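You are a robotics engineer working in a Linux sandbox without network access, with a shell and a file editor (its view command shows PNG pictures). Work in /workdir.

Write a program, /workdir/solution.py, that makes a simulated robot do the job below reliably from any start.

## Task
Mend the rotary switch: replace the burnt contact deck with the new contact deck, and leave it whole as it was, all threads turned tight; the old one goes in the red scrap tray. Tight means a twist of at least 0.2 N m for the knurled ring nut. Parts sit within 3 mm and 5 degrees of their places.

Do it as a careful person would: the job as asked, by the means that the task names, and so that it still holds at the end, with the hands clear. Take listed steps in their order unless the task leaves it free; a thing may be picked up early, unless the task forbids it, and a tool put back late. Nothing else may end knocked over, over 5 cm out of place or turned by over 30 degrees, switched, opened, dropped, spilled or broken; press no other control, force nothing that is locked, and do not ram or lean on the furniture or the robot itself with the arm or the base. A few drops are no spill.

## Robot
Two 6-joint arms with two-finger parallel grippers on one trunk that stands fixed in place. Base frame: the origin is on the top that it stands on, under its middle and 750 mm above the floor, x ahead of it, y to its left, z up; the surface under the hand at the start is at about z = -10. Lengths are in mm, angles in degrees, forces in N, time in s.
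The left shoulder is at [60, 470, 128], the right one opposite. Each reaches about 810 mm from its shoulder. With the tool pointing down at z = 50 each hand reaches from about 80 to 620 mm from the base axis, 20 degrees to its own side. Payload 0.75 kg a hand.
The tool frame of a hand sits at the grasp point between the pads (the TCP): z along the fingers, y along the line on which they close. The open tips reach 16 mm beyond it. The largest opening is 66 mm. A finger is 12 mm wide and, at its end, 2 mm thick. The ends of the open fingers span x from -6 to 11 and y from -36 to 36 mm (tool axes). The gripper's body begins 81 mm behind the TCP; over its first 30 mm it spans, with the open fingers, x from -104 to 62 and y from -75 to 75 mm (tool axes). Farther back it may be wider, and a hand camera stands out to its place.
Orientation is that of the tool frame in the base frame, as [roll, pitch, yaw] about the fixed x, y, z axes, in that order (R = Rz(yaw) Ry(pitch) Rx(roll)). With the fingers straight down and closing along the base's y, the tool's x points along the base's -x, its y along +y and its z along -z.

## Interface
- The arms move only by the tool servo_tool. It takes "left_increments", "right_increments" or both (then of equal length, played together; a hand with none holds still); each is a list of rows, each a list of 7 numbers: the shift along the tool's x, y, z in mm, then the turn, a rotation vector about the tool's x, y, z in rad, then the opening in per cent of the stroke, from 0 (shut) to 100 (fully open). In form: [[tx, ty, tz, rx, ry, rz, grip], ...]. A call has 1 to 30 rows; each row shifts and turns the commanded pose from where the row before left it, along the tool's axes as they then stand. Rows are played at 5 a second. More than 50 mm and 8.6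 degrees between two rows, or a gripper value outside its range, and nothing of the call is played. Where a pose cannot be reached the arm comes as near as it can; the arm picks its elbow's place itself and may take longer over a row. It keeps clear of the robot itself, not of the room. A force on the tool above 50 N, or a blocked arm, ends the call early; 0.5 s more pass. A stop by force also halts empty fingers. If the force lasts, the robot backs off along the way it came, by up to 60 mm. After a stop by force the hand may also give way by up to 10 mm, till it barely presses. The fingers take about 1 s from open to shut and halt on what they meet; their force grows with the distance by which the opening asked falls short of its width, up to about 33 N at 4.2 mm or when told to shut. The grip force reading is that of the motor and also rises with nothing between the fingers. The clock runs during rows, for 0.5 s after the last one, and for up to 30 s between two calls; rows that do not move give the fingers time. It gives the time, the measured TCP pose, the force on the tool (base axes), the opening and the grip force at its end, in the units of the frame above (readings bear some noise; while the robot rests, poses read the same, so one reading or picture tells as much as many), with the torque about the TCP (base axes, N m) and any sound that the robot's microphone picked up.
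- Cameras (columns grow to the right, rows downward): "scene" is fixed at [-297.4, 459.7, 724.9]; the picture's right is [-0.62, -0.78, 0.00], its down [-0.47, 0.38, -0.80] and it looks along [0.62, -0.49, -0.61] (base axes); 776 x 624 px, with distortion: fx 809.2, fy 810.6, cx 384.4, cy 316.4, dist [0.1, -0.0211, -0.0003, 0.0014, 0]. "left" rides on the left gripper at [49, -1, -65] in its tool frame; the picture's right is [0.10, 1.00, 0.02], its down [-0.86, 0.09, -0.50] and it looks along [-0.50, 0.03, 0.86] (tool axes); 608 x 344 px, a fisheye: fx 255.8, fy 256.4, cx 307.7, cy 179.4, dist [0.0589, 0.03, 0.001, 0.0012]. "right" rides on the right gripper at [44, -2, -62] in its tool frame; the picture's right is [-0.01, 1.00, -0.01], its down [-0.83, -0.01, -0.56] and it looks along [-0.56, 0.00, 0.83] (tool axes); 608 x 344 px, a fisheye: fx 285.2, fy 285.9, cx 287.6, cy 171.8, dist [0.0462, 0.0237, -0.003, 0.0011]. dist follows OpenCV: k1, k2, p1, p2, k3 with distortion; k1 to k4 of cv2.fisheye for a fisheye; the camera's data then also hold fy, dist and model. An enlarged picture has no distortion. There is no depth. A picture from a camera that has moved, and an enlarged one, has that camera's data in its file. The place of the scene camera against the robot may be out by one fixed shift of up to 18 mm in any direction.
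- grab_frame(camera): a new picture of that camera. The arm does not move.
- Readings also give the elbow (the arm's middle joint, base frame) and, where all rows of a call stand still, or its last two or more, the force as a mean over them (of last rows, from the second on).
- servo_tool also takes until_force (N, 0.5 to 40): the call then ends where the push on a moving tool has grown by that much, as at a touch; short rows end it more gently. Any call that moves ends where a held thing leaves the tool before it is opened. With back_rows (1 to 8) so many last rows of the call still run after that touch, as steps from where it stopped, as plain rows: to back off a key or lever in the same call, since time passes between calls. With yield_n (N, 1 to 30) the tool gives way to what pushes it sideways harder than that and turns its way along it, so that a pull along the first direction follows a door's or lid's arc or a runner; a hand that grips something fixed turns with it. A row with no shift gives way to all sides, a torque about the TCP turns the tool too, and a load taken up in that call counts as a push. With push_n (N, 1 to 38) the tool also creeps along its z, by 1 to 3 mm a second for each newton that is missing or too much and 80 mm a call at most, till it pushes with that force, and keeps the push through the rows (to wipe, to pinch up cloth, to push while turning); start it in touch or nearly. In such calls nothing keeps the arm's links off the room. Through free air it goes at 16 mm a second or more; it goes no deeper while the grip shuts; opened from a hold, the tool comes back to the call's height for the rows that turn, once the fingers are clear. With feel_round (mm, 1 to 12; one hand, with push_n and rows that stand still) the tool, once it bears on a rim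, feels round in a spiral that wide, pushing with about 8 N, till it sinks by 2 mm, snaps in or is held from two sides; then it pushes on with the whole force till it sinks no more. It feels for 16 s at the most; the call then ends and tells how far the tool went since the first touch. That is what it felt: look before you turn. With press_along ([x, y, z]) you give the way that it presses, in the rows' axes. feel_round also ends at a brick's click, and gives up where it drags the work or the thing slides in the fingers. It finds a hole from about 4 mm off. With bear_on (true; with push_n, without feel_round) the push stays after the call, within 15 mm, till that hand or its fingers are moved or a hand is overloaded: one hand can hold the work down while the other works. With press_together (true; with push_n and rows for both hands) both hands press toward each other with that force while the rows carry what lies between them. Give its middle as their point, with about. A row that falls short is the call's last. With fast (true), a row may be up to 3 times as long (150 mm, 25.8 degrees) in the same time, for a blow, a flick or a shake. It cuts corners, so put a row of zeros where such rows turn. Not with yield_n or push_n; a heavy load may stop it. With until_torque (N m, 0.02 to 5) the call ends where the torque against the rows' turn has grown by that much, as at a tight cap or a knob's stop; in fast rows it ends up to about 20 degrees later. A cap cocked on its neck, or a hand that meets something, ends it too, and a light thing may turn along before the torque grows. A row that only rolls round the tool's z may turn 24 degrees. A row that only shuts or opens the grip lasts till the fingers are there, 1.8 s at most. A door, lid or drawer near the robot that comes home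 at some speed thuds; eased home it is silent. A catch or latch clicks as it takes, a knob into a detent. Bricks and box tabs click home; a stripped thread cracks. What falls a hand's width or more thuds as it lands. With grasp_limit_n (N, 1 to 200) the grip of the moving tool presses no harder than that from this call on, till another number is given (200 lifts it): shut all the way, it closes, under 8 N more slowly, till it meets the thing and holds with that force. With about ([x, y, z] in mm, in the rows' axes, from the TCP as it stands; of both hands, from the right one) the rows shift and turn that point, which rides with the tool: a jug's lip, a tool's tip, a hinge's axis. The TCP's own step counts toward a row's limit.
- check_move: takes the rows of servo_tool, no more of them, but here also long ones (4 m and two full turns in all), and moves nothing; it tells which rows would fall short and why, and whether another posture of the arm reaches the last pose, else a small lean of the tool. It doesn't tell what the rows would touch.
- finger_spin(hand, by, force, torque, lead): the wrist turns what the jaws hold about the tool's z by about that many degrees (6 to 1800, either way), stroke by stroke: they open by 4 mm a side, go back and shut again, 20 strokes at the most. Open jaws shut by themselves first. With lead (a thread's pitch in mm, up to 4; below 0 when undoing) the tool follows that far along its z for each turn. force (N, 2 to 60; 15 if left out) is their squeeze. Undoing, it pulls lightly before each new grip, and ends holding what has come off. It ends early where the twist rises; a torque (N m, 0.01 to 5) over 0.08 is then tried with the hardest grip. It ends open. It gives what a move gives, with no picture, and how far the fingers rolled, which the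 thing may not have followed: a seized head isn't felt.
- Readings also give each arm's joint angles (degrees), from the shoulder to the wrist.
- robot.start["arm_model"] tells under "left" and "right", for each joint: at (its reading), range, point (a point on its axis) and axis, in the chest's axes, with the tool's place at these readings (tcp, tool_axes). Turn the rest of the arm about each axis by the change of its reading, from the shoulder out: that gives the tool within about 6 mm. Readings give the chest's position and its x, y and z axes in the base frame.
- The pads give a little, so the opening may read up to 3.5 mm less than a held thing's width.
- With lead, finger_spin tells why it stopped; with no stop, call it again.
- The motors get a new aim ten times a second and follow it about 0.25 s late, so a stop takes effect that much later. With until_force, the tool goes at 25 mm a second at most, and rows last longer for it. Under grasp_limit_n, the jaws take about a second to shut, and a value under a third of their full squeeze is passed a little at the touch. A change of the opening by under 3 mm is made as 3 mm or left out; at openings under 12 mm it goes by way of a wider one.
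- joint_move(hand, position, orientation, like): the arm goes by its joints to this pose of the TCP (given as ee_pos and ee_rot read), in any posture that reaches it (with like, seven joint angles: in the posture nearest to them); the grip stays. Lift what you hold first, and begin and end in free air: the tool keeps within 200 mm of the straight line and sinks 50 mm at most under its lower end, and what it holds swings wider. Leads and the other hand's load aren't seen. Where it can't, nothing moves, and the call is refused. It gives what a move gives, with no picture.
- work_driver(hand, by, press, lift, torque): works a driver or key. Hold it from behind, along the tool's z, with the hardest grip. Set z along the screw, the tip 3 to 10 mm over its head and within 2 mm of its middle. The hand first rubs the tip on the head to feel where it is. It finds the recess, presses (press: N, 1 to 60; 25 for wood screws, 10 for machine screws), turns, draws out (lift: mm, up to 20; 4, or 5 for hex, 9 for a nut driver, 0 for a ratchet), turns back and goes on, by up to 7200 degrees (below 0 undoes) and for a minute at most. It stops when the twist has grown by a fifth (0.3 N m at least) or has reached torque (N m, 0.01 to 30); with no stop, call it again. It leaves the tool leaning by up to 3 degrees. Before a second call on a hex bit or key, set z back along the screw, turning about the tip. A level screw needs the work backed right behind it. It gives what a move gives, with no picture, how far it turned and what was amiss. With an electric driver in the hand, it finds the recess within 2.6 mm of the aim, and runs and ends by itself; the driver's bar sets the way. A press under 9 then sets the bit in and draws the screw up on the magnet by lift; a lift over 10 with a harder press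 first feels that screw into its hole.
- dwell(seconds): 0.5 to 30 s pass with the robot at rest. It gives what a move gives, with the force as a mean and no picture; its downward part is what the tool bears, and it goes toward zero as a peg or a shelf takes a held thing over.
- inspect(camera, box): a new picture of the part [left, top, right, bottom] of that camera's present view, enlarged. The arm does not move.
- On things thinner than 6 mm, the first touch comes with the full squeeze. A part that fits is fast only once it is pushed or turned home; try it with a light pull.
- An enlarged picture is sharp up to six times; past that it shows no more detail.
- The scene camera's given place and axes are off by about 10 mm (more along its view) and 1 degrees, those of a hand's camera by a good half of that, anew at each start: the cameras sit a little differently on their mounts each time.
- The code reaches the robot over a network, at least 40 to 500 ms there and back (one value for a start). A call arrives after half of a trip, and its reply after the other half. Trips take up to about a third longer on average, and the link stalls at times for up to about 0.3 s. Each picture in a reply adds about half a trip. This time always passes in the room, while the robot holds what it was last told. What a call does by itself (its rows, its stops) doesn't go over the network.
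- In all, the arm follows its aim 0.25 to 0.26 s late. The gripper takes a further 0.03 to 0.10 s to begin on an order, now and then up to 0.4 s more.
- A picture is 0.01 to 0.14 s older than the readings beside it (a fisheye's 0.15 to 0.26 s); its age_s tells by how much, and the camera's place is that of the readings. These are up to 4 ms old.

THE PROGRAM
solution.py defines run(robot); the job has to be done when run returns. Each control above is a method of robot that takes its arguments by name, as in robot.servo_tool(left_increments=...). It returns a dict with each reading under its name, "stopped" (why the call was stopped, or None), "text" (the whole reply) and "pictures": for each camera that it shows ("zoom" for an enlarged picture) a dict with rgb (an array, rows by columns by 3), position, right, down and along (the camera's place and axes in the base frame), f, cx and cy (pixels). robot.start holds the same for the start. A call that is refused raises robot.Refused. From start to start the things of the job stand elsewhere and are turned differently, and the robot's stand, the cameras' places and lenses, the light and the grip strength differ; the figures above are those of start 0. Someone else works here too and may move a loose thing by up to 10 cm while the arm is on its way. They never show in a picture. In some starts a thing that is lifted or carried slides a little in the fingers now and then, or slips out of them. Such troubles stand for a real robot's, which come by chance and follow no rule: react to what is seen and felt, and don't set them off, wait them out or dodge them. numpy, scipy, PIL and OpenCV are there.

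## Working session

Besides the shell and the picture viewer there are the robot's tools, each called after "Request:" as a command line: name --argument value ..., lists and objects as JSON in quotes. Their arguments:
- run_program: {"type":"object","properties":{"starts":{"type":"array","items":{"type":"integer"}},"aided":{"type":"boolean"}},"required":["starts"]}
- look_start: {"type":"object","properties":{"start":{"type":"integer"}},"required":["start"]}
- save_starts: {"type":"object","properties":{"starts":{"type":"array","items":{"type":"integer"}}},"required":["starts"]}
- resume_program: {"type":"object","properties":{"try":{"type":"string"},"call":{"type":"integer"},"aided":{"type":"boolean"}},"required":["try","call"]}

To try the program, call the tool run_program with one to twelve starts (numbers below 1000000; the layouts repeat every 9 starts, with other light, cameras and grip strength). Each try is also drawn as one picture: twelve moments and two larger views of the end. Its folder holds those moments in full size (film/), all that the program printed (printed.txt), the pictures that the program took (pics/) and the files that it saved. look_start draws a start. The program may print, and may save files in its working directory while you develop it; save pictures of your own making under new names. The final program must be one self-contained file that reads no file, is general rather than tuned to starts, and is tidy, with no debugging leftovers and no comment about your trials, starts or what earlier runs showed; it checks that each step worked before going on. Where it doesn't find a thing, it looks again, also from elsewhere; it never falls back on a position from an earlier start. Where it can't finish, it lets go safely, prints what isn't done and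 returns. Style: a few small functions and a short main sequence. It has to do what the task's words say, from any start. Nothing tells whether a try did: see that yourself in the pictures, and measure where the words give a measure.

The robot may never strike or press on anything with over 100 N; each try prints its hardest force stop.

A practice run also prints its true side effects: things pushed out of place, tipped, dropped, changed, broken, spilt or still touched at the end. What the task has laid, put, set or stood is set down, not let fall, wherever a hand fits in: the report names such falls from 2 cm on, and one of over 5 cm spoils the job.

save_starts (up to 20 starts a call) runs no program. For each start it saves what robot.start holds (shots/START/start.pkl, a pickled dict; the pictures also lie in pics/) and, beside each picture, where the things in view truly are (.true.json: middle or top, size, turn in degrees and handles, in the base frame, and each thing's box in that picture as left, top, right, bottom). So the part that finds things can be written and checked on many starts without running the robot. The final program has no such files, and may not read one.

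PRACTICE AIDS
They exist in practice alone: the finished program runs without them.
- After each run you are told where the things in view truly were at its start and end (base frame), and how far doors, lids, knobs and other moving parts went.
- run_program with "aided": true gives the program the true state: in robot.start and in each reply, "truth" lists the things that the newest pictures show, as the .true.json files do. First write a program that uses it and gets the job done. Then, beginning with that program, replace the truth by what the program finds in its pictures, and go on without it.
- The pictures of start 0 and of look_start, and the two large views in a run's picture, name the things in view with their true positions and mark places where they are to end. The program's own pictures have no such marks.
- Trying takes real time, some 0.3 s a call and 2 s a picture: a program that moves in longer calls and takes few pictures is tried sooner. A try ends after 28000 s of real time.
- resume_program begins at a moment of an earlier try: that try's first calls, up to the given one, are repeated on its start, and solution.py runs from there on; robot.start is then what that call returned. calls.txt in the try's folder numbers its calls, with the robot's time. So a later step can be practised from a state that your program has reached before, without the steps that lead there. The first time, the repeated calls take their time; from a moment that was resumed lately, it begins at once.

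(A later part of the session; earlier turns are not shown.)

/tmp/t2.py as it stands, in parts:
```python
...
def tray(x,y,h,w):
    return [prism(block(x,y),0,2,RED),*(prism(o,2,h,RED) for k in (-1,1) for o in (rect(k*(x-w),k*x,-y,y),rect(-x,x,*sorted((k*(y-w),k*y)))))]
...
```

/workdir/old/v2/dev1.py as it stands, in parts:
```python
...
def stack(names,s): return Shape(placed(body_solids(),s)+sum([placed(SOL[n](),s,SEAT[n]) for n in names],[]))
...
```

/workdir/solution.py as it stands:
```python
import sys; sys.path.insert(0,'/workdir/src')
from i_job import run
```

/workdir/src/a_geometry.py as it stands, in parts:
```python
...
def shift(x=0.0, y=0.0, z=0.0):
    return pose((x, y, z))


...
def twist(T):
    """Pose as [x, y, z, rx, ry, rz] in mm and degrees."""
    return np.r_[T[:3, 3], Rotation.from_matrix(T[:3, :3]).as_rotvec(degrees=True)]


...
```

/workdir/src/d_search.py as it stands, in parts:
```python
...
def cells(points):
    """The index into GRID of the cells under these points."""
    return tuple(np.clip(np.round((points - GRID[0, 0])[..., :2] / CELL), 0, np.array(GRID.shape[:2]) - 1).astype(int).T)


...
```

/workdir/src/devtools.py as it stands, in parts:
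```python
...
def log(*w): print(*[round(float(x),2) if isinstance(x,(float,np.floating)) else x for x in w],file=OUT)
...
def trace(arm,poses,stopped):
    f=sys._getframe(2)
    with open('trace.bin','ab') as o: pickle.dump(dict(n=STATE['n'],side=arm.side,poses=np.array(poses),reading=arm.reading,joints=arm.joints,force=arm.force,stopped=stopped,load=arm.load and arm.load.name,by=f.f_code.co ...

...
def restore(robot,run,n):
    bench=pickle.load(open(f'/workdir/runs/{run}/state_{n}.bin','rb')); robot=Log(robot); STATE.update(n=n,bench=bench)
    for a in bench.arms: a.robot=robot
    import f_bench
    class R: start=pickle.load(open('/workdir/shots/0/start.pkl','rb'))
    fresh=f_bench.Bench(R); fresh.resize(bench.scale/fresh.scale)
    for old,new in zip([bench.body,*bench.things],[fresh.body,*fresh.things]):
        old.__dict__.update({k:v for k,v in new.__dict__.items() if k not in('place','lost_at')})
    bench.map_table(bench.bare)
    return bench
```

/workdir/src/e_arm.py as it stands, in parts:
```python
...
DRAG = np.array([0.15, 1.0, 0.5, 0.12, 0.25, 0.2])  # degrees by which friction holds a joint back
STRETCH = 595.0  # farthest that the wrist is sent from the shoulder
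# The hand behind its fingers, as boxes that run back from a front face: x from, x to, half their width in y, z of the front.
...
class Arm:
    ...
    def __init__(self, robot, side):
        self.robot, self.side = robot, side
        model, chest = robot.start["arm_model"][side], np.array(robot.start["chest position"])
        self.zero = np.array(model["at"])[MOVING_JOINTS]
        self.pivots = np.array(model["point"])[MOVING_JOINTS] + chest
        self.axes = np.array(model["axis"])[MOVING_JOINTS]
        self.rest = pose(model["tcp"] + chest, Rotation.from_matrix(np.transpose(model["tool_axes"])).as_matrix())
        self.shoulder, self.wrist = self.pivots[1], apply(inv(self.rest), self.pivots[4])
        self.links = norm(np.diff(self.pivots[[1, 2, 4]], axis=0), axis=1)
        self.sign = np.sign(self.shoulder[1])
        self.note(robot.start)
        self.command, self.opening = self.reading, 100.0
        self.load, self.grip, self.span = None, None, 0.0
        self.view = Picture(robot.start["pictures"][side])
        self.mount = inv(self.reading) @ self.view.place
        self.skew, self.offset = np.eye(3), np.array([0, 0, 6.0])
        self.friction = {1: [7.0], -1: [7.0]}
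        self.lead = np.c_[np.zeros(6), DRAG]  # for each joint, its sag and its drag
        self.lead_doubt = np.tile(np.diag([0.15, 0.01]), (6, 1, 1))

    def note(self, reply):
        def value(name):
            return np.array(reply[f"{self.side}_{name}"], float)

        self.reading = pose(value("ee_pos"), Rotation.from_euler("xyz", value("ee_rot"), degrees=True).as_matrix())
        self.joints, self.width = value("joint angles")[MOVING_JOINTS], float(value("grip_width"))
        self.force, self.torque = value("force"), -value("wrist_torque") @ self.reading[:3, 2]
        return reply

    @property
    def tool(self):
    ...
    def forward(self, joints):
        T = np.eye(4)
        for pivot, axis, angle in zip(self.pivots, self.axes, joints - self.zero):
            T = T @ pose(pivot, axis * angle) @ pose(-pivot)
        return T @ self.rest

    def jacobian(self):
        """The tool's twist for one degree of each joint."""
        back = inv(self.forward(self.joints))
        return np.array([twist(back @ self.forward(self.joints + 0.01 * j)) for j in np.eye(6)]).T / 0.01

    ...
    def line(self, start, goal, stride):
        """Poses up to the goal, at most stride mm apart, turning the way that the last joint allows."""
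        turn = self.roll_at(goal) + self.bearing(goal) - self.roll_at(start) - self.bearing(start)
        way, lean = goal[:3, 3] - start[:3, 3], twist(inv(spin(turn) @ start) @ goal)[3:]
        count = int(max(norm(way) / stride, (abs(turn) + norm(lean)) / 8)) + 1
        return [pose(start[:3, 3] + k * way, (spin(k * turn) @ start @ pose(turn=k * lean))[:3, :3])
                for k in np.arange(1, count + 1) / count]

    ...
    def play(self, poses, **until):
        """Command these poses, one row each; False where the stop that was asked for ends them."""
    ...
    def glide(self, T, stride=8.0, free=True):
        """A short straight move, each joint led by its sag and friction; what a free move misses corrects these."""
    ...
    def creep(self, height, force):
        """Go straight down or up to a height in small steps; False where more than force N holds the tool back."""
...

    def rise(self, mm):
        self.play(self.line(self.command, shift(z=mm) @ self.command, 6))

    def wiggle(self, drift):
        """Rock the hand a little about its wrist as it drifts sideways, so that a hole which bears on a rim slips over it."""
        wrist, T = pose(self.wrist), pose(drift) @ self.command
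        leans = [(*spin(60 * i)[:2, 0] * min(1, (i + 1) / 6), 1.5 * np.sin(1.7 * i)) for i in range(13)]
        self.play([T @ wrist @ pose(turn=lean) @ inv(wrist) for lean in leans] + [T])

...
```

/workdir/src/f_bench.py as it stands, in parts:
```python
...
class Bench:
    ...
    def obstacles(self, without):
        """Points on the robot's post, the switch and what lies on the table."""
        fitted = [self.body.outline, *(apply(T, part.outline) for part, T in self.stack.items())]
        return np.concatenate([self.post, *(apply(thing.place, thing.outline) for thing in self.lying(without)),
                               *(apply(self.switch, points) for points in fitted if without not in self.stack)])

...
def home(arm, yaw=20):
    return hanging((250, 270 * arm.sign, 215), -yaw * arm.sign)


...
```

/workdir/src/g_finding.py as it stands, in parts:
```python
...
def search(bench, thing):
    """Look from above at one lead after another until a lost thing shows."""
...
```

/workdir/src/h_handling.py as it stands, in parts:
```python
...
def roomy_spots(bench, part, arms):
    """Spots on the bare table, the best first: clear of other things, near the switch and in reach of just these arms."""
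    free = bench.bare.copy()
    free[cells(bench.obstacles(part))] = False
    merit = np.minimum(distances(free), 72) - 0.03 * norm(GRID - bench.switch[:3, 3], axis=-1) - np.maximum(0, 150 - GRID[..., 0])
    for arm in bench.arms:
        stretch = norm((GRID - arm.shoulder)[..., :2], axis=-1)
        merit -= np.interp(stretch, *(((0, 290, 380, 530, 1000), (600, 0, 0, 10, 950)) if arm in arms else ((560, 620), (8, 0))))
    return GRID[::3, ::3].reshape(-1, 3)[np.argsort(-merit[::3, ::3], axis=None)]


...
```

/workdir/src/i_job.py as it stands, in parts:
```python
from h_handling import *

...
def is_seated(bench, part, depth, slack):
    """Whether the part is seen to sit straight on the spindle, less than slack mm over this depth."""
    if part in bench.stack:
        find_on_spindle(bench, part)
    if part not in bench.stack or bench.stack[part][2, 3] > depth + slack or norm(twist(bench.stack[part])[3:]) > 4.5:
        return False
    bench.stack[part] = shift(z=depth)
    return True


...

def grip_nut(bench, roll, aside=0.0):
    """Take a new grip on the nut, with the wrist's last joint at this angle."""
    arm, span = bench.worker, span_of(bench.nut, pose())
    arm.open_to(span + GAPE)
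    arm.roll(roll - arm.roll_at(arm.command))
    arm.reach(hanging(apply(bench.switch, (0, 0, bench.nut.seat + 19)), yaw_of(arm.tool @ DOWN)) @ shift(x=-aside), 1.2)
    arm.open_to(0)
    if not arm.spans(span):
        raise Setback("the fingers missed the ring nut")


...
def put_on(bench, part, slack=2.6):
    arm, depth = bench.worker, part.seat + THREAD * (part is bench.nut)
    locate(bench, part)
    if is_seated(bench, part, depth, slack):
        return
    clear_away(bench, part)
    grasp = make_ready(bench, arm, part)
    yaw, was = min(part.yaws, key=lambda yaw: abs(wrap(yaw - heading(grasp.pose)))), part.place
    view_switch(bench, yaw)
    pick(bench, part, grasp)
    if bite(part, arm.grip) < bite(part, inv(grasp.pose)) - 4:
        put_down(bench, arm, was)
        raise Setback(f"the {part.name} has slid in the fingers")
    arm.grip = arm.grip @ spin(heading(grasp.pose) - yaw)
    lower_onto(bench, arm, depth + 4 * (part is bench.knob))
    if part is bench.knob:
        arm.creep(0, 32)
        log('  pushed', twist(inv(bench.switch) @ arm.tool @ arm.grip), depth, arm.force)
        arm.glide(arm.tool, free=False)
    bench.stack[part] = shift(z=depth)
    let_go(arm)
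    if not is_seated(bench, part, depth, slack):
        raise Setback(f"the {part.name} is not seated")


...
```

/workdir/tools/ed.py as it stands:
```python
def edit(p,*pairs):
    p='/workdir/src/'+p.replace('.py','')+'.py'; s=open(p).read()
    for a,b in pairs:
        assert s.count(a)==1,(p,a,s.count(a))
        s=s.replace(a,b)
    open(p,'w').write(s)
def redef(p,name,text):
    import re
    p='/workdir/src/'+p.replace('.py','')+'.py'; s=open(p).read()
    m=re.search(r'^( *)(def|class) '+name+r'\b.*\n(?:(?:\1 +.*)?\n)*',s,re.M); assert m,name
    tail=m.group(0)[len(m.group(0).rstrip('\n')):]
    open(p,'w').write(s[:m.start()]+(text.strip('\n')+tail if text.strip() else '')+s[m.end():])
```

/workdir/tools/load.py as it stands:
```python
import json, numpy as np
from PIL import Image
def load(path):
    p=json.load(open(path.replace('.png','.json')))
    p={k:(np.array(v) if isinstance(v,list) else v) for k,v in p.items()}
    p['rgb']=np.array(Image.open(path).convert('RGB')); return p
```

```bash
cd /workdir && grep -ah '^      #' runs/029*/log.txt runs/03*/log.txt | grep -av picture | sed 's/.* w [0-9.]*//' | sed 's/[0-9.-]\+/N/g' | sort | uniq -c | sort -rn | cut -c1-250 | head -20; for r in 037_start52 038_start53 038_start57; do echo == $r; n=$(grep -an 'pushed' runs/$r/log.txt | head -1 | cut -d: -f1); sed -n "$((n-75)),$((n))p" runs/$r/log.txt | grep -a '#' | awk '{print $1,$7,$13,$14}' | tr -d '[],' | awk '{printf "%s:%s/%s ",$1,$2,$4}'; echo; done
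```

```text
  21732 
     39  heard: pop
     32  stopped in row N (left hand): the torque grew by the amount asked; the commanded pose is now the measured one
     32  heard: snap
      5  stopped in row N (left hand): the held thing left the tool; the commanded pose is now the measured one
      5  heard: thud
      3  stopped in row N (right hand): the torque grew by the amount asked; the commanded pose is now the measured one
      2  stopped in row N (right hand): the force on the tool passed its limit at N N (the readings are from after the stop); the commanded pose is now the measured one
      1  stopped in row N (right hand): the held thing left the tool; the commanded pose is now the measured one
== 037_start52
#783:130.6/-5.6 #784:131.0/-5.8 #785:131.6/4.4 #786:129.7/4.7 #787:126.7/4.3 #788:125.0/9.7 #789:125.0/7.6 #790:124.9/10.7 #791:124.6/3.2 #792:124.3/4.2 #793:121.3/5.2 #794:119.9/5.0 #795:119.5/3.9 #796:118.6/4.5 #797:117.2/3.5 #798:116.1/10.4 #799:116.1/11.2 #800:116.3/5.6 #801:116.1/8.6 #802:116.1/10.6 #803:116.1/12.1 #804:116.1/10.3 #805:116.1/14.6 #806:116.0/15.5 #807:115.9/16.3 #808:115.9/19.4 #809:115.9/19.0 #810:115.9/19.0 #811:115.9/19.6 #812:115.8/22.7 #813:115.8/21.0 #814:115.7/25.7 #815:115.7/26.8 #816:115.7/29.1 #817:115.6/30.8 #818:115.5/33.4 #819:115.5/36.2 #820:115.5/36.7 
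== 038_start53
#628:25.8/-3.5 #629:25.8/0.9 #630:48.8/-9.2 #632:84.0/29.0-135.0/1 #633:147.2/-8.2 #634:150.4/-4.4 #635:130.7/2.6 #637:84.0/111.0-87.0/2 #638:125.5/0.3 #639:125.6/-0.4 #640:125.6/2.2 #641:125.8/0.1 #642:125.5/-1.9 #643:124.5/4.8 #644:123.2/5.3 #645:121.5/5.1 #646:119.6/6.5 #647:119.6/13.4 #648:115.4/0.1 #649:114.9/4.6 #650:113.9/5.9 #651:112.3/5.1 #652:110.9/7.9 #653:110.6/12.4 #654:110.6/6.0 #655:110.6/7.1 #656:110.6/10.7 #657:109.6/16.5 #658:109.6/19.5 #659:109.5/22.1 #660:109.5/24.7 #661:109.5/25.5 #662:109.5/29.8 #663:109.5/32.6 #664:109.4/34.8 #665:109.4/36.5 #666:109.4/37.4 #667:109.4/40.8 
== 038_start57
#858:152.5/-8.7 #859:155.8/-6.9 #860:138.9/-5.9 #862:25.0/119.0-102.0/0 #863:129.7/2.5 #864:129.2/2.9 #865:127.5/0.4 #866:129.3/-7.1 #867:129.2/3.9 #868:127.0/2.0 #869:127.0/2.8 #870:124.8/3.8 #871:124.5/10.3 #872:124.5/9.6 #873:124.5/11.1 #874:124.6/12.8 #875:120.8/0.2 #876:117.4/4.5 #877:117.0/3.5 #878:116.1/7.4 #879:116.0/13.5 #880:116.0/13.0 #881:116.1/14.3 #882:116.0/15.8 #883:115.8/17.9 #884:115.7/18.5 #885:115.7/19.9 #886:115.6/21.6 #887:115.6/23.7 #888:115.6/24.8 #889:115.4/27.5 #890:115.4/26.8 #891:114.8/30.4 #892:114.7/32.1 #893:114.7/32.8 #894:114.7/34.5 #895:114.6/37.5 #896:114.5/38.6 
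```

```bash
cd /workdir && for r in 038_start52 037_start52 038_start53 038_start57 038_start55 038_start58; do echo == $r; n=$(grep -an 'gripped' runs/$r/log.txt | head -1 | cut -d: -f1); sed -n "$((n)),$((n+44))p" runs/$r/log.txt | grep -a '#' | grep -av pict | awk '{print $1,$7,$13,$14}' | tr -d '[],' | awk '{printf "%s/%s ",$2,$4}'; echo; done; sed -n '/STEP put_on knob/,$p' runs/038_start52/log.txt | grep -av '#\|creep\|glide' | cut -c1-200
```

```text
== 038_start52
114.9/-10.0 114.9/-13.0 114.9/-16.5 114.9/-19.1 120.4/-6.8 121.7/-7.8 122.7/-6.4 124.8/-7.4 138.3/-7.9 150.8/-6.8 146.0/2.3 59.6/5.1 49.7/4.9 47.6/4.5 46.7/5.4 45.3/5.7 43.4/5.6 41.0/5.8 38.7/6.0 37.2/4.9 34.9/5.1 32.4/5.8 
== 037_start52
114.1/-17.1 114.1/-19.8 114.1/-19.4 117.2/-6.7 118.5/-9.0 120.3/-7.8 122.3/-7.4 131.9/-7.7 153.1/-7.9 146.5/1.5 56.3/4.0 47.1/5.8 45.2/5.2 43.6/5.7 42.5/5.0 40.0/5.6 37.4/5.1 35.6/4.0 34.1/6.2 32.2/6.4 29.8/5.6 29.0/8.2 
== 038_start53
109.2/-7.6 109.2/-12.6 113.0/-9.0 114.0/-8.3 116.0/-8.1 118.0/-7.7 129.1/-7.1 145.2/-8.4 139.7/1.8 53.7/6.3 43.8/6.0 43.6/5.1 41.5/5.9 39.7/6.7 37.7/6.6 35.6/6.3 33.5/5.9 31.7/6.7 29.7/6.6 27.2/6.4 25.5/6.1 25.4/14.1 
== 038_start57
119.0/-6.3 119.0/-14.3 124.4/-8.4 127.5/-6.9 138.8/-8.0 152.1/-6.2 147.2/1.9 63.6/5.6 51.7/5.3 50.5/5.2 49.4/5.3 47.0/6.0 44.7/6.1 42.5/5.8 40.7/5.6 38.2/5.4 36.3/5.8 34.5/5.1 33.8/12.2 33.8/11.9 29.6/5.5 62.9/-8.6 
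== 038_start55
112.3/-9.6 112.4/-16.5 117.7/-7.8 119.7/-4.2 119.8/-6.6 120.6/-8.7 132.2/-8.1 147.4/-6.7 145.9/2.6 56.1/5.7 46.9/6.4 45.5/3.4 45.5/5.3 43.4/6.3 41.1/5.9 39.0/6.1 37.0/5.6 35.3/6.8 32.7/6.2 30.6/5.9 29.0/5.2 27.3/12.3 
== 038_start58
120.3/-12.0 124.4/-8.1 124.5/-6.8 125.4/-8.5 126.9/-9.9 128.8/-8.7 142.4/-8.8 157.1/-7.3 155.4/1.6 59.7/6.2 50.2/5.4 49.6/5.0 48.8/6.5 46.6/7.3 44.6/6.0 42.7/7.3 40.8/6.9 38.8/6.7 36.8/6.5 34.8/5.6 32.8/6.8 30.5/7.3 
STEP put_on knob
  switch 0.81 [ 0.36 -0.27 -1.16 -0.91 -0.26 -0.09]
pick left knob 90.0 0.0 0.14 [ 227.34  130.55   -2.04    0.27   -0.51 -150.13]
  seen knob 0.88 [ 0.15  0.27  0.36 -0.33 -0.05  0.42]
  seen knob 0.86 [ 0.02  0.26 -0.2  -1.02 -0.02  0.08]
  gripped 12.0 12.52 [-0.92  0.15 -0.74 -0.03 -0.14 -0.08]
  held knob 0.85 moved [-0.04  0.15 -0.23 -0.96  0.12 -0.2 ] in tool [ 0.93  0.04 32.98] w 12.0
  held knob 0.87 moved [-0.08 -0.11 -0.07 -0.49  0.09 -0.06] in tool [ 1.04  0.13 33.06] w 12.0
  try 0 [0. 0.] [-0.27 -0.25 98.58 -0.05  0.05  0.17]
  down [-0.84 -0.7  93.08  0.05 -0.05  0.07] 87.32 [  7.9 -14.5  11.3]
  down [ 1.45  1.1  92.79  0.56 -0.95 -0.36] 87.32 [  7.3 -13.5  11.9]
  down [ 0.86  0.55 84.2   0.95 -1.64 -0.88] 87.32 [  6.7 -11.7  12.2]
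  pushed [ 1.45  0.97 83.11  3.05 -4.34 -0.94] 83.32 [-0.4  0.4 37.8]
  switch 0.66 [-0.11 -0.31  1.41  0.52  0.52  0.  ]
  spindle knob 0.76 [ 0.34  0.56  2.04 -0.29 -0.09 -1.69]
STEP stand_down
```

```bash
cd /workdir && for d in runs/02[3-9]* runs/03*; do [ -f $d/log.txt ] || continue; echo -n "$(basename $d): "; awk '/^STEP/{s=$2"_"$3} /heard: (snap|pop)/{gsub(/[][,]/,""); printf "%s %s F%s | ", s, $NF, pf} /^      #.* F /{t=$0; gsub(/[][,]/,"",t); split(t,a," "); pf=a[14]}' $d/log.txt; echo; done | sed 's/take_off_knob pop/P/; s/put_on_knob snap/S/' | awk 'NF>1' | paste - - | cut -c1-200; python - <<'EOF'
import pickle
d=pickle.load(open('/workdir/shots/0/start.pkl','rb')); print([k for k in d])
EOF
```

```text
023_start12: P F-20.3 | S F27.7 | 	023_start13: P F-21.3 | S F21.9 | 
023_start16: P F-7.9 | S F27.9 | 	023_start19: P F-17.4 | S F18.4 | 
023_start20: P F-20.5 | S F33.9 | 	023_start24: P F-16.7 | S F28.5 | 
024_start16:  pop F0.4 | 	024_start19:  pop F-11.0 | 
024_start20:  pop F-24.2 | 	025_start18: P F-13.5 | S F24.9 | 
025_start19: P F-11.0 | S F17.5 | 	025_start21: P F-22.7 | S F27.4 | 
025_start22: P F-9.2 | S F26.6 | 	025_start23: P F-22.5 | S F24.5 | 
025_start24: P F-24.5 | S F26.6 | 	025_start25: P F-23.4 | S F17.0 | 
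025_start26: P F-13.8 | S F30.0 | 	028_start100: P F-15.8 | S F27.6 | 
028_start102: P F-14.0 | S F16.4 | 	029_start27: P F-18.0 | S F26.4 | 
029_start28: P F-17.2 | S F28.8 | 	029_start29: P F-19.9 | S F26.6 | 
029_start30: P F-17.9 | S F9.5 | 	029_start31: P F-18.9 | S F11.7 | 
029_start32: P F8.6 | S F16.5 | 	029_start33: P F-22.9 | S F24.7 | 
029_start34: P F-20.2 | S F26.5 | 	029_start35: P F-18.2 | S F22.7 | 
029_start36: P F-15.6 | S F26.6 | 	029_start37: P F-7.8 | S F30.2 | 
029_start38: P F4.0 | S F10.1 | 	030_start39: P F-16.0 | 
030_start40: P F-18.7 | 	030_start41: P F5.6 | S F24.3 | 
030_start42: P F-18.5 | S F20.4 | 	031_start39: P F-19.4 | S F11.6 | 
031_start40: P F-18.0 | S F28.8 | 	031_start43: P F-17.8 | S F20.9 | 
031_start44: P F-18.8 | S F15.6 | 	032_start45: P F-1.8 | 
032_start46: P F-20.2 | 	032_start47: P F-9.9 | 
032_start48: P F4.8 | 	032_start49: P F-19.3 | 
032_start50: P F-11.3 | S F19.3 | 	036_start49: S F26.5 | 
037_start51: P F-22.9 | S F28.5 | 	037_start52: P F-19.4 | S F26.9 | 
037_start53: P F-13.5 | S F11.5 | put_on_knob pop F-23.6 | put_on_knob snap F11.0 | put_on_knob pop F-18.8 | put_on_knob snap F10.7 | put_on_knob pop F-22.9 | put_on_knob snap F12.7 | 	037_start54: P 
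038_start52: P F-19.1 | 	038_start53: P F-12.6 | S F10.7 | 
038_start55: P F-16.5 | S F27.0 | 	038_start56: P F-22.0 | S F29.9 | 
038_start57: P F-14.3 | S F26.8 | 	038_start58: P F-12.0 | S F25.6 | 
['stopped', 'text', 'time', 'left_ee_pos', 'left_ee_rot', 'left_force', 'left_wrist_torque', 'left_grip_width', 'left_grip_force', 'left_joint angles', 'left_elbow', 'right_ee_pos', 'right_ee_rot', 'right_force', 'right_wrist_torque', 'right_grip_width', 'right_grip_force', 'right_joint angles', 'right_elbow', 'chest position', 'chest axes', 'pictures', 'arm_model']
```

```bash
cd /workdir/tools && cat > stiff.py <<'EOF'
from ov import *
def tr(run):
    f=open(f'/workdir/runs/{run}/trace.bin','rb'); out=[]
    while True:
        try: out.append(pickle.load(f))
        except EOFError: return out
def ik(arm,q,Tr,Tc):
    goal=arm.forward(q)@inv(Tr)@Tc; arm.joints=q.copy()
    for _ in range(5): arm.joints=arm.joints+np.linalg.solve(arm.jacobian(),twist(inv(arm.forward(arm.joints))@goal))
    r=arm.joints; arm.joints=q; return r
for run in sys.argv[1:]:
    L=open(f'/workdir/runs/{run}/log.txt').read().split('\n'); i=[k for k,l in enumerate(L) if 'pushed' in l][0]
    j=max(k for k in range(i) if L[k].startswith('  down'))
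    rows={int(m[1]):np.array(eval(m[2])) for l in L[j:i] for m in [re.search(r'#(\d+) .* M (\[[^]]*\])',l)] if m}
    T=[t for t in tr(run) if t['n'] in rows]; b=pickle.load(open(sorted(glob.glob(f'/workdir/runs/{run}/state_*.bin'))[-1],'rb')); arm=b.arms[T[0]['side']=='right']
    DQ=[];TAU=[];Q=[]
    for t in T:
        q=t['joints']; DQ.append(ik(arm,q,t['reading'],t['poses'][-1])-q); R=t['reading'][:3,:3]; J=arm.jacobian(); Q.append(q)
        TAU.append(-(J[:3].T@(t['force']@R)*57.3/1000+J[3:].T@(rows[t['n']]@R)))
    DQ,TAU=np.array(DQ),np.array(TAU)
    print(run,len(T),'dq0',DQ[1],'dq1',DQ[-1],'tau0',TAU[1],'tau1',TAU[-1],'\n    moved',Q[-1]-Q[0],'deg/Nm',np.array([np.polyfit(TAU[:,k],DQ[:,k],1)[0] for k in range(6)]))
EOF
python stiff.py 038_start52 038_start53 038_start55 038_start56 038_start57 038_start58
```

```text
038_start52 22 dq0 [-0.07 -0.21  0.38 -0.15 -0.18 -2.03] dq1 [-0.08  3.83  0.85 -0.17 -1.49 -1.99] tau0 [ 0.    4.4   6.6  -0.05  3.36 -0.03] tau1 [-0.04 18.51 10.69 -0.18 -0.51 -0.04] 
    moved [ 0.  -2.9  5.4  0.  -5.8 -0.1] deg/Nm [ 0.01  0.3   0.06 -0.1   0.29  0.87]
038_start53 14 dq0 [-0.17  0.96  0.51 -0.03 -0.42 -1.95] dq1 [-0.09  3.39  1.27 -0.01 -2.19 -2.01] tau0 [-0.5   2.98  0.36 -0.24 -1.24  0.01] tau1 [ 0.09 16.93  9.39 -0.06 -1.97  0.02] 
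    moved [-0.1 -1.   1.7  0.  -2.3  0. ] deg/Nm [ 0.01  0.18  0.09  0.05  0.44 -0.34]
038_start55 13 dq0 [ 0.08  0.89  0.4  -0.15 -0.61 -1.46] dq1 [-0.    3.15  1.01 -0.07 -2.03 -1.58] tau0 [-0.51  3.9   2.44 -0.24 -0.42  0.02] tau1 [ 0.04 15.71  8.96 -0.34 -1.82  0.02] 
    moved [ 0.  -1.   1.9  0.1 -2.3 -0.2] deg/Nm [-0.02  0.2   0.09 -0.04  0.38 -0.09]
038_start56 18 dq0 [ 0.1   0.79  0.47 -0.08 -0.29  1.7 ] dq1 [ 0.18  4.05  0.78 -0.12 -1.92  1.59] tau0 [-0.01  7.37  7.51 -0.04  2.58 -0.02] tau1 [ 0.16 19.08 10.18 -0.25 -1.48  0.04] 
    moved [ 0.  -1.7  3.2  0.  -3.5  0.1] deg/Nm [ 0.03  0.26  0.03  0.05  0.42 -0.66]
038_start57 17 dq0 [ 0.32  1.01  0.48  0.16  0.   -1.07] dq1 [ 0.34  3.91  1.05  0.17 -1.26 -1.11] tau0 [ 0.23  6.96  7.64 -0.09  2.71  0.02] tau1 [-0.22 18.56 11.79 -0.35  0.23  0.03] 
    moved [ 0.  -1.8  3.4  0.1 -4.  -0.2] deg/Nm [-0.02  0.25  0.14 -0.02  0.39 -0.46]
038_start58 11 dq0 [-0.04  1.07  0.48  0.07 -0.69 -2.51] dq1 [ 0.03  2.91  1.25  0.03 -2.29 -2.48] tau0 [ 0.28  4.59  2.61  0.05 -0.74  0.03] tau1 [-0.06 14.81  8.47 -0.45 -2.18  0.  ] 
    moved [ 0.  -0.6  1.2  0.1 -1.5 -0.1] deg/Nm [ 0.04  0.18  0.12  0.04  0.58 -0.71]
```

```bash
cd /workdir && python - <<'EOF'
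import sys; sys.path.insert(0,'tools')
from ed import *
edit('e_arm',('''STRETCH = 595.0''','''GIVE = np.array([0.2, 0.2, 0.11, 1.0, 1.0, 1.0])  # degrees by which a joint yields to 1 N m
STRETCH = 595.0'''),
('''        self.sign = np.sign(self.shoulder[1])
''','''        self.sign, self.sound = np.sign(self.shoulder[1]), ""
'''),
('''        return reply

''','''        self.sound = reply["text"].partition("heard:")[2].partition("\\n")[0] or self.sound
        return reply

'''),
('''    def rise(self, mm):''','''    def press(self, force):
        """Push straight down, ever harder up to force N, and ease off again; tells whether something has snapped home."""
        loads = -np.degrees(self.reading[2, :3] @ self.jacobian()[:3]) / 1000
        base, joints = self.reading @ inv(self.forward(self.joints)), self.joints + self.lead[:, 0]
        pushes = [base @ self.forward(joints + GIVE * loads * newtons) for newtons in range(10, 2 * force, 3)]
        for T in pushes:
            if "snap" in self.sound or self.force[2] > force:
                break
            self.play([T])
        self.play(self.line(self.command, pushes[0], 12))
        return "snap" in self.sound

    def rise(self, mm):'''))
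edit('i_job',('''        arm.creep(0, 32)
        log('  pushed', twist(inv(bench.switch) @ arm.tool @ arm.grip), depth, arm.force)
        arm.glide(arm.tool, free=False)
''','''        press_home(arm)
        log('  pushed', twist(inv(bench.switch) @ arm.tool @ arm.grip), depth, arm.force)
'''),
('''def grip_nut(''','''def press_home(arm):
    """Push the held knob until it snaps onto the shaft, rocking it between the pushes."""
    for _ in range(3):
        if arm.press(40):
            break
        arm.wiggle((0, 0, 0))
    arm.glide(arm.tool, free=False)


def grip_nut('''))
EOF
cat tools/dev_resume.py tools/resume_body.py; sed -i 's/    for a in bench.arms: a.robot=robot$/    for a in bench.arms: a.robot=robot; a.sound=getattr(a,"sound","")/' src/devtools.py; grep -n 'a.robot=robot' src/devtools.py
```

```text
"""solution.py stub for resume_program: finds the state_N.bin whose call has robot.start's time, and goes on from that STEP."""
import sys,glob,re; sys.path.insert(0,'/workdir/src')
import devtools
from i_job import *
def run(robot):
    t=robot.start['time']; found=None
    for f in sorted(glob.glob('/workdir/runs/*/state_*.bin')):
        d,n=f.split('/')[-2],int(f.split('_')[-1][:-4])
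        try: lines=[l for l in open(f'/workdir/runs/{d}/calls.txt') if re.match(rf'\s*{n}\D',l)]
        except FileNotFoundError: continue
        if lines and re.search(rf'\b{t:.1f}\b',lines[0][:40]): found=found or (d,n)
    d,n=found; print('resuming',d,n)
    bench=devtools.restore(robot,d,n)
    last=0; step=None
    for l in open(f'/workdir/runs/{d}/log.txt'):
        if l.startswith('      #'): last=int(l.split()[0][1:])
        if last>n: break
        if l.startswith('STEP'): step=l.strip()[5:]
    steps = [(take_off, bench.knob), (take_off, bench.nut), (take_off, bench.plate), (scrap, bench.burnt),
             (put_on, bench.deck), (put_on, bench.plate), (screw_on, bench.nut), (put_on, bench.knob)]
    i=[f'{s.__name__} {p.name}' for s,p in steps].index(step)
    exec(open('/workdir/tools/resume_body.py').read())
recover(bench)
persist(bench,*steps[i])
persist(bench,stand_down)
56:    for a in bench.arms: a.robot=robot; a.sound=getattr(a,"sound","")
```

```bash
cd /workdir && cp tools/dev_resume.py solution.py && printf 'persist(bench,*steps[i])\npersist(bench,stand_down)\n' > tools/resume_body.py
```

```text
(no output)
```

Request:
resume_program --try "038_start52" --call 615 --aided true

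```text
start 52: the program ran to its end; ended at 1024 s after 72 calls; force stops 0; side effects: none; picture: runs/039_start52/film.png
truly, at the start (base frame, mm): new contact deck middle [119.0, -58.0, 4.0], turned -100.0 degrees; scale plate middle [326.0, 17.0, 65.0], turned -100.0 degrees; knurled ring nut middle [326.0, 17.0, 76.0], turned 168.0 degrees; pointer knob middle [327.0, 17.0, 94.0], turned -100.0 degrees; burnt contact deck middle [326.0, 17.0, 53.0], turned -100.0 degrees; red scrap tray top [364.0, -237.0, 0.0], turned -105.0 degrees; switch leaflet middle [506.0, 65.0, 134.0], turned -98.0 degrees; red scrap tray middle [364.0, -237.0, 8.0], turned -105.0 degrees
truly, at the end (base frame, mm): new contact deck middle [326.0, 18.0, 53.0], turned -99.0 degrees; scale plate middle [325.0, 18.0, 65.0], turned -100.0 degrees; knurled ring nut middle [326.0, 17.0, 74.0], turned -101.0 degrees; pointer knob middle [327.0, 17.0, 94.0], turned -100.0 degrees; burnt contact deck middle [357.0, -234.0, 8.0], turned 154.0 degrees; red scrap tray top [364.0, -237.0, 0.0], turned -105.0 degrees; red scrap tray middle [364.0, -237.0, 8.0], turned -105.0 degrees; switch leaflet middle [506.0, 65.0, 134.0], turned -98.0 degrees
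resuming 038_start52 615
```

```bash
cd /workdir && n=$(grep -an 'pushed' runs/039_start52/log.txt | tail -1 | cut -d: -f1); sed -n "$((n-30)),$((n+12))p" runs/039_start52/log.txt | grep -av 'creep\|glide' | cut -c1-200
```

```text
      #651 l t980.5 n1 [328.8, 23.6, 123.5] [179.8, 0.9, 173.0] F [7.2, -12.8, 5.1] M [0.21, 0.14, 0.0] w 12.0
      #652 l t981.5 n1 [328.8, 23.0, 121.8] [-179.9, 0.9, 173.0] F [8.4, -15.8, 4.8] M [0.17, 0.1, 0.01] w 12.0
      #653 l t982.4 n1 [328.8, 23.1, 120.9] [-179.9, 1.0, 173.0] F [7.3, -12.3, 4.6] M [0.22, 0.2, 0.0] w 12.0
      #654 l t983.3 n1 [328.8, 22.8, 117.2] [-179.8, 1.0, 173.0] F [8.5, -15.8, 5.3] M [0.22, 0.12, 0.03] w 12.0
      #655 l t984.3 n1 [328.8, 22.8, 117.1] [-179.8, 1.0, 173.0] F [6.8, -11.2, 4.3] M [0.19, 0.2, 0.0] w 12.0
      #656 l t985.3 n1 [328.8, 22.8, 116.1] [-179.8, 1.0, 173.0] F [6.4, -11.4, 4.4] M [0.19, 0.18, 0.01] w 12.0
      #657 l t986.2 n1 [328.8, 23.0, 114.6] [-179.8, 1.1, 173.0] F [7.3, -11.0, 4.2] M [0.23, 0.21, -0.01] w 12.0
      #658 l t987.4 n1 [328.9, 22.8, 114.1] [-179.7, 1.1, 173.0] F [9.3, -16.0, 11.4] M [0.26, 0.32, 0.01] w 12.0
  down [ 0.46  0.85 83.87  0.21 -0.44 -0.04] 87.32 [  9.3 -16.   11.4]
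      #659 l t988.4 n1 [329.0, 22.7, 114.2] [-179.7, 1.2, 173.0] F [3.7, -5.7, 7.8] M [0.04, 0.12, 0.04] w 12.0
      #660 l t989.3 n1 [328.8, 23.0, 114.3] [-179.8, 1.1, 172.9] F [-9.0, 13.3, 0.9] M [-0.24, -0.12, 0.04] w 12.0
      #661 l t990.2 n1 [328.8, 22.6, 114.1] [-179.6, 1.2, 172.9] F [9.1, -14.2, 16.6] M [0.33, 0.22, 0.01] w 12.0
      #662 l t991.2 n1 [328.8, 22.6, 114.1] [-179.6, 1.1, 172.9] F [1.1, -4.5, 13.3] M [0.07, -0.05, 0.0] w 12.0
      #663 l t992.2 n1 [328.8, 22.6, 114.1] [-179.6, 1.1, 172.9] F [-2.9, 4.7, 10.9] M [-0.3, -0.09, 0.0] w 12.0
      #664 l t993.2 n1 [328.7, 22.8, 114.1] [-179.8, 1.0, 172.9] F [-6.9, 12.4, 9.1] M [-0.33, -0.24, 0.0] w 12.0
      #665 l t994.1 n1 [328.7, 22.8, 114.1] [-179.8, 1.0, 172.9] F [1.4, -3.6, 18.0] M [0.28, 0.11, 0.02] w 12.0
      #666 l t995.1 n1 [328.7, 22.8, 114.0] [-179.7, 1.0, 172.9] F [-4.4, 5.8, 17.2] M [-0.29, -0.29, 0.04] w 12.0
      #667 l t996.1 n1 [328.7, 22.8, 114.0] [-179.7, 1.0, 172.9] F [6.1, -9.2, 25.0] M [0.26, 0.08, -0.01] w 12.0
      #668 l t997.1 n1 [328.9, 22.9, 113.1] [-179.7, 1.0, 172.9] F [6.0, -10.0, 26.5] M [0.25, 0.23, 0.04] w 12.0 heard: snap
      #669 l t998.4 n3 [328.9, 22.8, 113.0] [-179.7, 0.9, 172.9] F [7.0, -12.5, 10.6] M [0.23, 0.18, 0.04] w 12.0
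      #670 l t999.6 n2 [328.9, 22.8, 113.0] [-179.7, 0.9, 172.9] F [4.1, -10.1, 3.1] M [0.03, -0.02, 0.02] w 12.0
  pushed [ 0.46  0.74 82.77  0.01 -0.44 -0.14] 83.32 [  4.1 -10.1   3.1]
      #671 l t1001.2 n1 [328.7, 22.9, 113.0] [-179.7, 0.9, 172.9] F [-3.5, 7.0, -2.5] M [-0.17, -0.16, 0.0] w 26.0
      #672 l t1003.2 n6 [328.9, 22.6, 150.4] [-179.5, 1.0, 172.9] F [-0.9, 0.3, -8.6] M [-0.28, -0.09, 0.03] w 26.0
      #673 l t1004.3 n2 [329.6, 24.2, 140.3] [179.7, -0.6, 172.8] F [-12.2, 20.3, -6.7] M [-0.17, -0.24, 0.01] w 26.0
      #674 l t1006.8 n1 [329.4, 23.3, 139.8] [179.9, -0.5, 172.8] F [5.1, -9.7, 3.6] M [0.29, 0.06, 0.04] w 66.0
      #676 picture deck[326.0, 18.0, 53.0]-99.0/0 plat[325.0, 18.0, 65.0]-100.0/0 nut[326.0, 17.0, 74.0]-101.0/0 knob[327.0, 17.0, 94.0]-100.0/0 burnt[357.0, -234.0, 8.0]154.0/0 tray[364.0, -237.0, 8.
  switch 0.72 [-0.19 -0.49  0.54 -0.07  0.45  0.06]
      #678 picture deck[326.0, 18.0, 53.0]-99.0/0 plat[325.0, 18.0, 65.0]-100.0/0 nut[326.0, 17.0, 74.0]-101.0/0 knob[327.0, 17.0, 94.0]-100.0/0 burnt[357.0, -234.0, 8.0]154.0/0 tray[364.0, -237.0, 8.
  spindle knob 0.86 [ 0.04  0.6  -0.75 -0.42 -0.13 -0.12]
STEP stand_down
      #680 l t1013.0 n1 [329.4, 23.3, 139.8] [179.9, -0.5, 172.8] F [5.0, -8.7, 4.6] M [0.29, 0.07, -0.01] w 66.0
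```

```bash
cd /workdir && n=$(grep -an 'pushed' runs/037_start54/log.txt | tail -1 | cut -d: -f1); sed -n "$((n-70)),$((n+3))p" runs/037_start54/log.txt | grep -av 'creep\|glide' | cut -c1-130; grep -a heard runs/037_start54/log.txt | cut -c1-150; ls runs/037_start54/*.bin
```

```text
  seen knob 0.89 [-0.12 -0.61  0.34 -0.65 -0.11 -0.15]
      #754 l t1051.9 n2 [250.3, 236.2, 41.1] [179.2, -1.8, 135.4] F [-3.8, 2.2, 3.9] M [0.3, 0.14, -0.02] w 40.8
      #755 l t1052.9 n1 [250.2, 236.3, 40.0] [179.4, -1.9, 135.2] F [-5.3, 6.5, 1.1] M [-0.29, -0.1, 0.05] w 26.6
      #756 l t1054.3 n4 [249.0, 237.3, 22.4] [179.1, -1.9, 134.5] F [2.3, -2.8, 6.7] M [0.18, 0.24, 0.0] w 26.6
      #757 l t1055.6 n1 [248.9, 237.4, 21.6] [179.0, -2.0, 134.5] F [0.5, -0.8, 6.6] M [0.24, 0.18, 0.04] w 12.2
  gripped 12.2 12.77 [-0.81  0.79 -0.5   0.14  0.13 -0.19]
      #758 l t1057.2 n4 [250.3, 235.4, 44.2] [179.0, -1.4, 135.1] F [-0.5, 0.2, -9.3] M [-0.27, -0.1, 0.1] w 12.2
      #760 picture deck[300.0, 105.0, 48.0]-84.0/0 plat[300.0, 105.0, 60.0]-84.0/0 nut[300.0, 106.0, 69.0]35.0/0 knob[249.0, 235.0
  held knob 0.83 moved [-0.12  0.27 -0.17  0.47  0.03 -0.02] in tool [ 0.92  0.12 33.17] w 12.2
      #761 l t1060.9 n8 [251.1, 235.0, 144.9] [178.3, 0.0, 135.6] F [1.7, -0.6, -9.4] M [-0.29, -0.11, -0.02] w 12.2
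      #762 l t1062.9 n7 [301.8, 110.7, 148.0] [179.1, 1.0, -170.9] F [-8.4, 14.2, -5.6] M [-0.16, -0.18, -0.07] w 12.2
      #763 l t1064.1 n3 [305.6, 108.7, 128.8] [178.1, 0.0, -172.4] F [1.1, -3.3, 6.2] M [0.26, 0.11, 0.02] w 12.2
      #765 picture deck[300.0, 105.0, 48.0]-84.0/0 plat[300.0, 105.0, 60.0]-84.0/0 nut[300.0, 106.0, 69.0]35.0/0 knob[303.0, 108.0
  held knob 0.66 moved [-0.04 -0.01 -0.12 -0.3   0.15  0.13] in tool [ 0.93  0.16 33.29] w 12.2
      #766 l t1066.6 n2 [304.9, 108.7, 122.6] [178.6, 0.6, -172.3] F [11.6, -16.3, 0.7] M [0.18, 0.23, -0.03] w 12.2
      #767 l t1067.6 n2 [303.4, 107.2, 122.2] [178.8, 0.7, -173.1] F [-2.1, 4.6, -3.3] M [-0.06, -0.12, 0.0] w 12.2
      #768 l t1068.7 n2 [303.4, 105.4, 124.2] [179.1, 0.9, -172.7] F [-5.5, 10.0, -6.3] M [-0.3, -0.09, -0.03] w 12.2
      #769 l t1069.7 n2 [302.3, 105.6, 124.7] [178.9, 0.6, -173.0] F [4.1, -6.0, 2.4] M [-0.2, -0.22, -0.01] w 12.2
      #770 l t1070.8 n2 [301.8, 106.1, 124.0] [178.8, 0.7, -173.0] F [5.1, -7.7, 6.3] M [0.21, 0.24, 0.02] w 12.2
  try 0 [0. 0.] [ -0.39  -0.08 101.75  -0.03   0.06  -0.04]
      #771 l t1072.0 n3 [301.7, 106.6, 121.5] [178.7, 0.6, -173.0] F [-0.7, 1.8, 3.0] M [-0.16, -0.16, 0.0] w 12.2
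      #772 l t1072.8 n1 [302.0, 106.2, 119.4] [178.5, 0.6, -173.0] F [1.9, -3.8, 7.5] M [0.28, 0.15, 0.04] w 12.2
      #773 l t1073.6 n1 [302.3, 105.9, 118.0] [178.5, 0.6, -173.0] F [1.5, -1.9, 6.0] M [0.27, 0.24, 0.04] w 12.2
      #774 l t1074.5 n1 [302.3, 105.9, 118.0] [178.5, 0.6, -173.0] F [2.2, -2.8, 10.8] M [0.39, 0.18, 0.02] w 12.2
      #775 l t1075.3 n1 [302.3, 105.9, 118.0] [178.5, 0.6, -173.0] F [2.8, -6.9, 17.7] M [0.49, 0.3, 0.03] w 12.2
  down [-0.3   0.33 95.75 -0.13  0.36 -0.04] 89.03 [ 2.8 -6.9 17.7]
      #776 l t1078.7 n14 [302.8, 106.6, 110.0] [178.4, 0.7, -173.3] F [2.8, -5.0, 5.6] M [0.3, 0.12, -0.07] w 12.2
      #777 l t1079.7 n2 [303.0, 106.7, 109.1] [178.4, 0.7, -173.3] F [-1.2, 0.3, 7.7] M [0.26, 0.21, 0.04] w 12.2
      #778 l t1080.5 n1 [303.1, 106.6, 109.1] [178.4, 0.7, -173.3] F [0.0, -1.4, 11.2] M [0.32, 0.2, -0.01] w 12.2
      #779 l t1081.4 n1 [303.1, 106.6, 108.9] [178.4, 0.7, -173.3] F [1.6, -3.3, 16.1] M [0.38, 0.28, 0.02] w 12.2
  down [-0.94  1.28 86.65 -0.02  0.46 -0.34] 89.03 [ 1.6 -3.3 16.1]
      #780 l t1082.2 n1 [303.1, 106.6, 108.9] [178.4, 0.7, -173.3] F [2.9, -6.4, 15.3] M [0.28, 0.24, 0.04] w 12.2
      #781 l t1083.0 n1 [303.1, 106.6, 108.9] [178.4, 0.7, -173.3] F [-0.1, -2.3, 14.3] M [0.25, 0.19, 0.0] w 12.2
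      #782 l t1083.8 n1 [303.1, 106.7, 108.6] [178.5, 0.7, -173.3] F [4.4, -7.7, 19.9] M [0.38, 0.34, 0.02] w 12.2
      #783 l t1084.7 n1 [303.1, 106.7, 108.6] [178.6, 0.8, -173.3] F [3.8, -6.0, 22.3] M [0.44, 0.32, -0.03] w 12.2
      #784 l t1085.5 n1 [303.1, 106.7, 108.6] [178.6, 0.8, -173.3] F [1.4, -3.4, 24.2] M [0.54, 0.44, 0.01] w 12.2
      #785 l t1086.3 n1 [303.1, 106.7, 108.4] [178.9, 0.9, -173.3] F [1.8, -4.2, 25.7] M [0.58, 0.42, 0.01] w 12.2
      #786 l t1087.1 n1 [302.7, 106.9, 107.7] [178.9, 0.9, -173.3] F [-1.8, 2.6, 25.6] M [0.43, 0.58, 0.0] w 12.2 heard: snap
      #787 l t1088.0 n1 [302.7, 106.9, 107.7] [178.9, 0.9, -173.3] F [-2.8, 4.7, 29.4] M [0.52, 0.58, 0.03] w 12.2
      #788 l t1088.8 n1 [302.7, 106.9, 107.6] [178.9, 0.9, -173.3] F [-2.3, 2.6, 32.0] M [0.62, 0.55, -0.02] w 12.2
      #789 l t1089.6 n1 [302.7, 107.0, 107.6] [179.3, 1.0, -173.3] F [-1.1, -0.6, 35.3] M [0.66, 0.6, -0.01] w 12.2
      #790 l t1090.4 n1 [302.7, 107.0, 107.5] [179.4, 1.1, -173.3] F [-1.4, 0.6, 37.4] M [0.68, 0.65, 0.04] w 12.2
      #791 l t1091.2 n1 [302.8, 107.1, 107.5] [179.5, 1.1, -173.3] F [-1.9, 2.8, 40.7] M [0.66, 0.68, 0.0] w 12.2
  pushed [-0.84  1.28 85.24  0.37 -0.64 -0.33] 85.03 [-1.9  2.8 40.7]
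      #792 l t1092.5 n3 [302.8, 107.1, 107.5] [179.5, 1.0, -173.2] F [0.7, -3.0, 3.9] M [0.22, 0.15, 0.09] w 12.2
      #793 l t1093.9 n1 [302.4, 107.3, 107.5] [179.5, 0.9, -173.2] F [-3.4, 4.3, -2.7] M [-0.21, -0.24, -0.04] w 27.1
      #116 l t174.8 n1 [302.9, 107.8, 114.5] [179.0, 0.6, -172.8] F [-0.1, 0.5, -8.9] M [-0.24, -0.25, -0.05] w 12.2 heard: pop
      #786 l t1087.1 n1 [302.7, 106.9, 107.7] [178.9, 0.9, -173.3] F [-1.8, 2.6, 25.6] M [0.43, 0.58, 0.0] w 12.2 heard: snap
runs/037_start54/state_0.bin
runs/037_start54/state_137.bin
runs/037_start54/state_247.bin
runs/037_start54/state_291.bin
runs/037_start54/state_381.bin
runs/037_start54/state_459.bin
runs/037_start54/state_532.bin
runs/037_start54/state_542.bin
runs/037_start54/state_570.bin
runs/037_start54/state_598.bin
runs/037_start54/state_739.bin
runs/037_start54/state_800.bin
runs/037_start54/state_95.bin
runs/037_start54/trace.bin
```

```bash
cd /workdir && python - <<'EOF'
import sys; sys.path.insert(0,'tools')
from ed import *
edit('i_job',('''    bench.stack[part] = shift(z=depth)
    return True
''','''    bench.stack[part] = shift(z=depth)
    return part is not bench.knob or "snap" in bench.worker.sound
'''),('''    """Whether the part is seen to sit straight on the spindle, less than slack mm over this depth."""''',
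'''    """Whether a part is seen to sit straight on the spindle, less than slack mm over this depth; the knob must have snapped."""'''))
edit('h_handling',('''    free[cells(bench.obstacles(part))] = False
''','''    free[cells(bench.obstacles(part))] = False
    if bench.tray.place is None:
        free &= norm(GRID - bench.tray.lost_at, axis=-1) > 130
'''))
EOF
printf 'recover(bench)\npersist(bench,*steps[i])\npersist(bench,stand_down)\n' > tools/resume_body.py; cat tools/dev_drop.py; cat tools/flow.sh tools/seg.sh
```

```text
import sys; sys.path.insert(0,'/workdir/src')
import i_job, devtools, numpy as np
def run(robot):
    devtools.DROP.update(p=0.16,left=6,rng=np.random.default_rng(int(abs(sum(robot.start['left_ee_pos']))*100)+0),parts=None)
    i_job.run(robot)
#!/bin/bash
# short flow of a run from call a to b
awk -v a=${2:-0} -v b=${3:-99999} '/^      #/{n=substr($1,2)+0} n>=a&&n<=b&&/^(pick|STEP|put_down|SETB|LOST|lead|DEV|  (gripped|seen|spindle|print|held|touched|try|down))/{print n, $0}' /workdir/runs/$1/log.txt | grep -vE "${4:-NOTHING}" | sed -E 's/ +/ /g; s/\[ /[/g; s/([0-9]\.[0-9])[0-9]( |\])/\1\2/2g' | cut -c1-140
#!/bin/bash
# log of a run between two call numbers; 4th arg: extra filter-out regex
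awk -v a=$2 -v b=$3 '/^      #/{n=substr($1,2)+0} n>=a&&n<=b' /workdir/runs/$1/log.txt | grep -vE "${4:-NOTHING}" | sed -E 's/ +/ /g; s/, /,/g; s/\[ /[/g' | cut -c1-${5:-200}
```

```bash
cd /workdir && cp tools/dev_drop.py solution.py && rm -rf old/v7 && cp -r src old/v7
```

```text
(no output)
```

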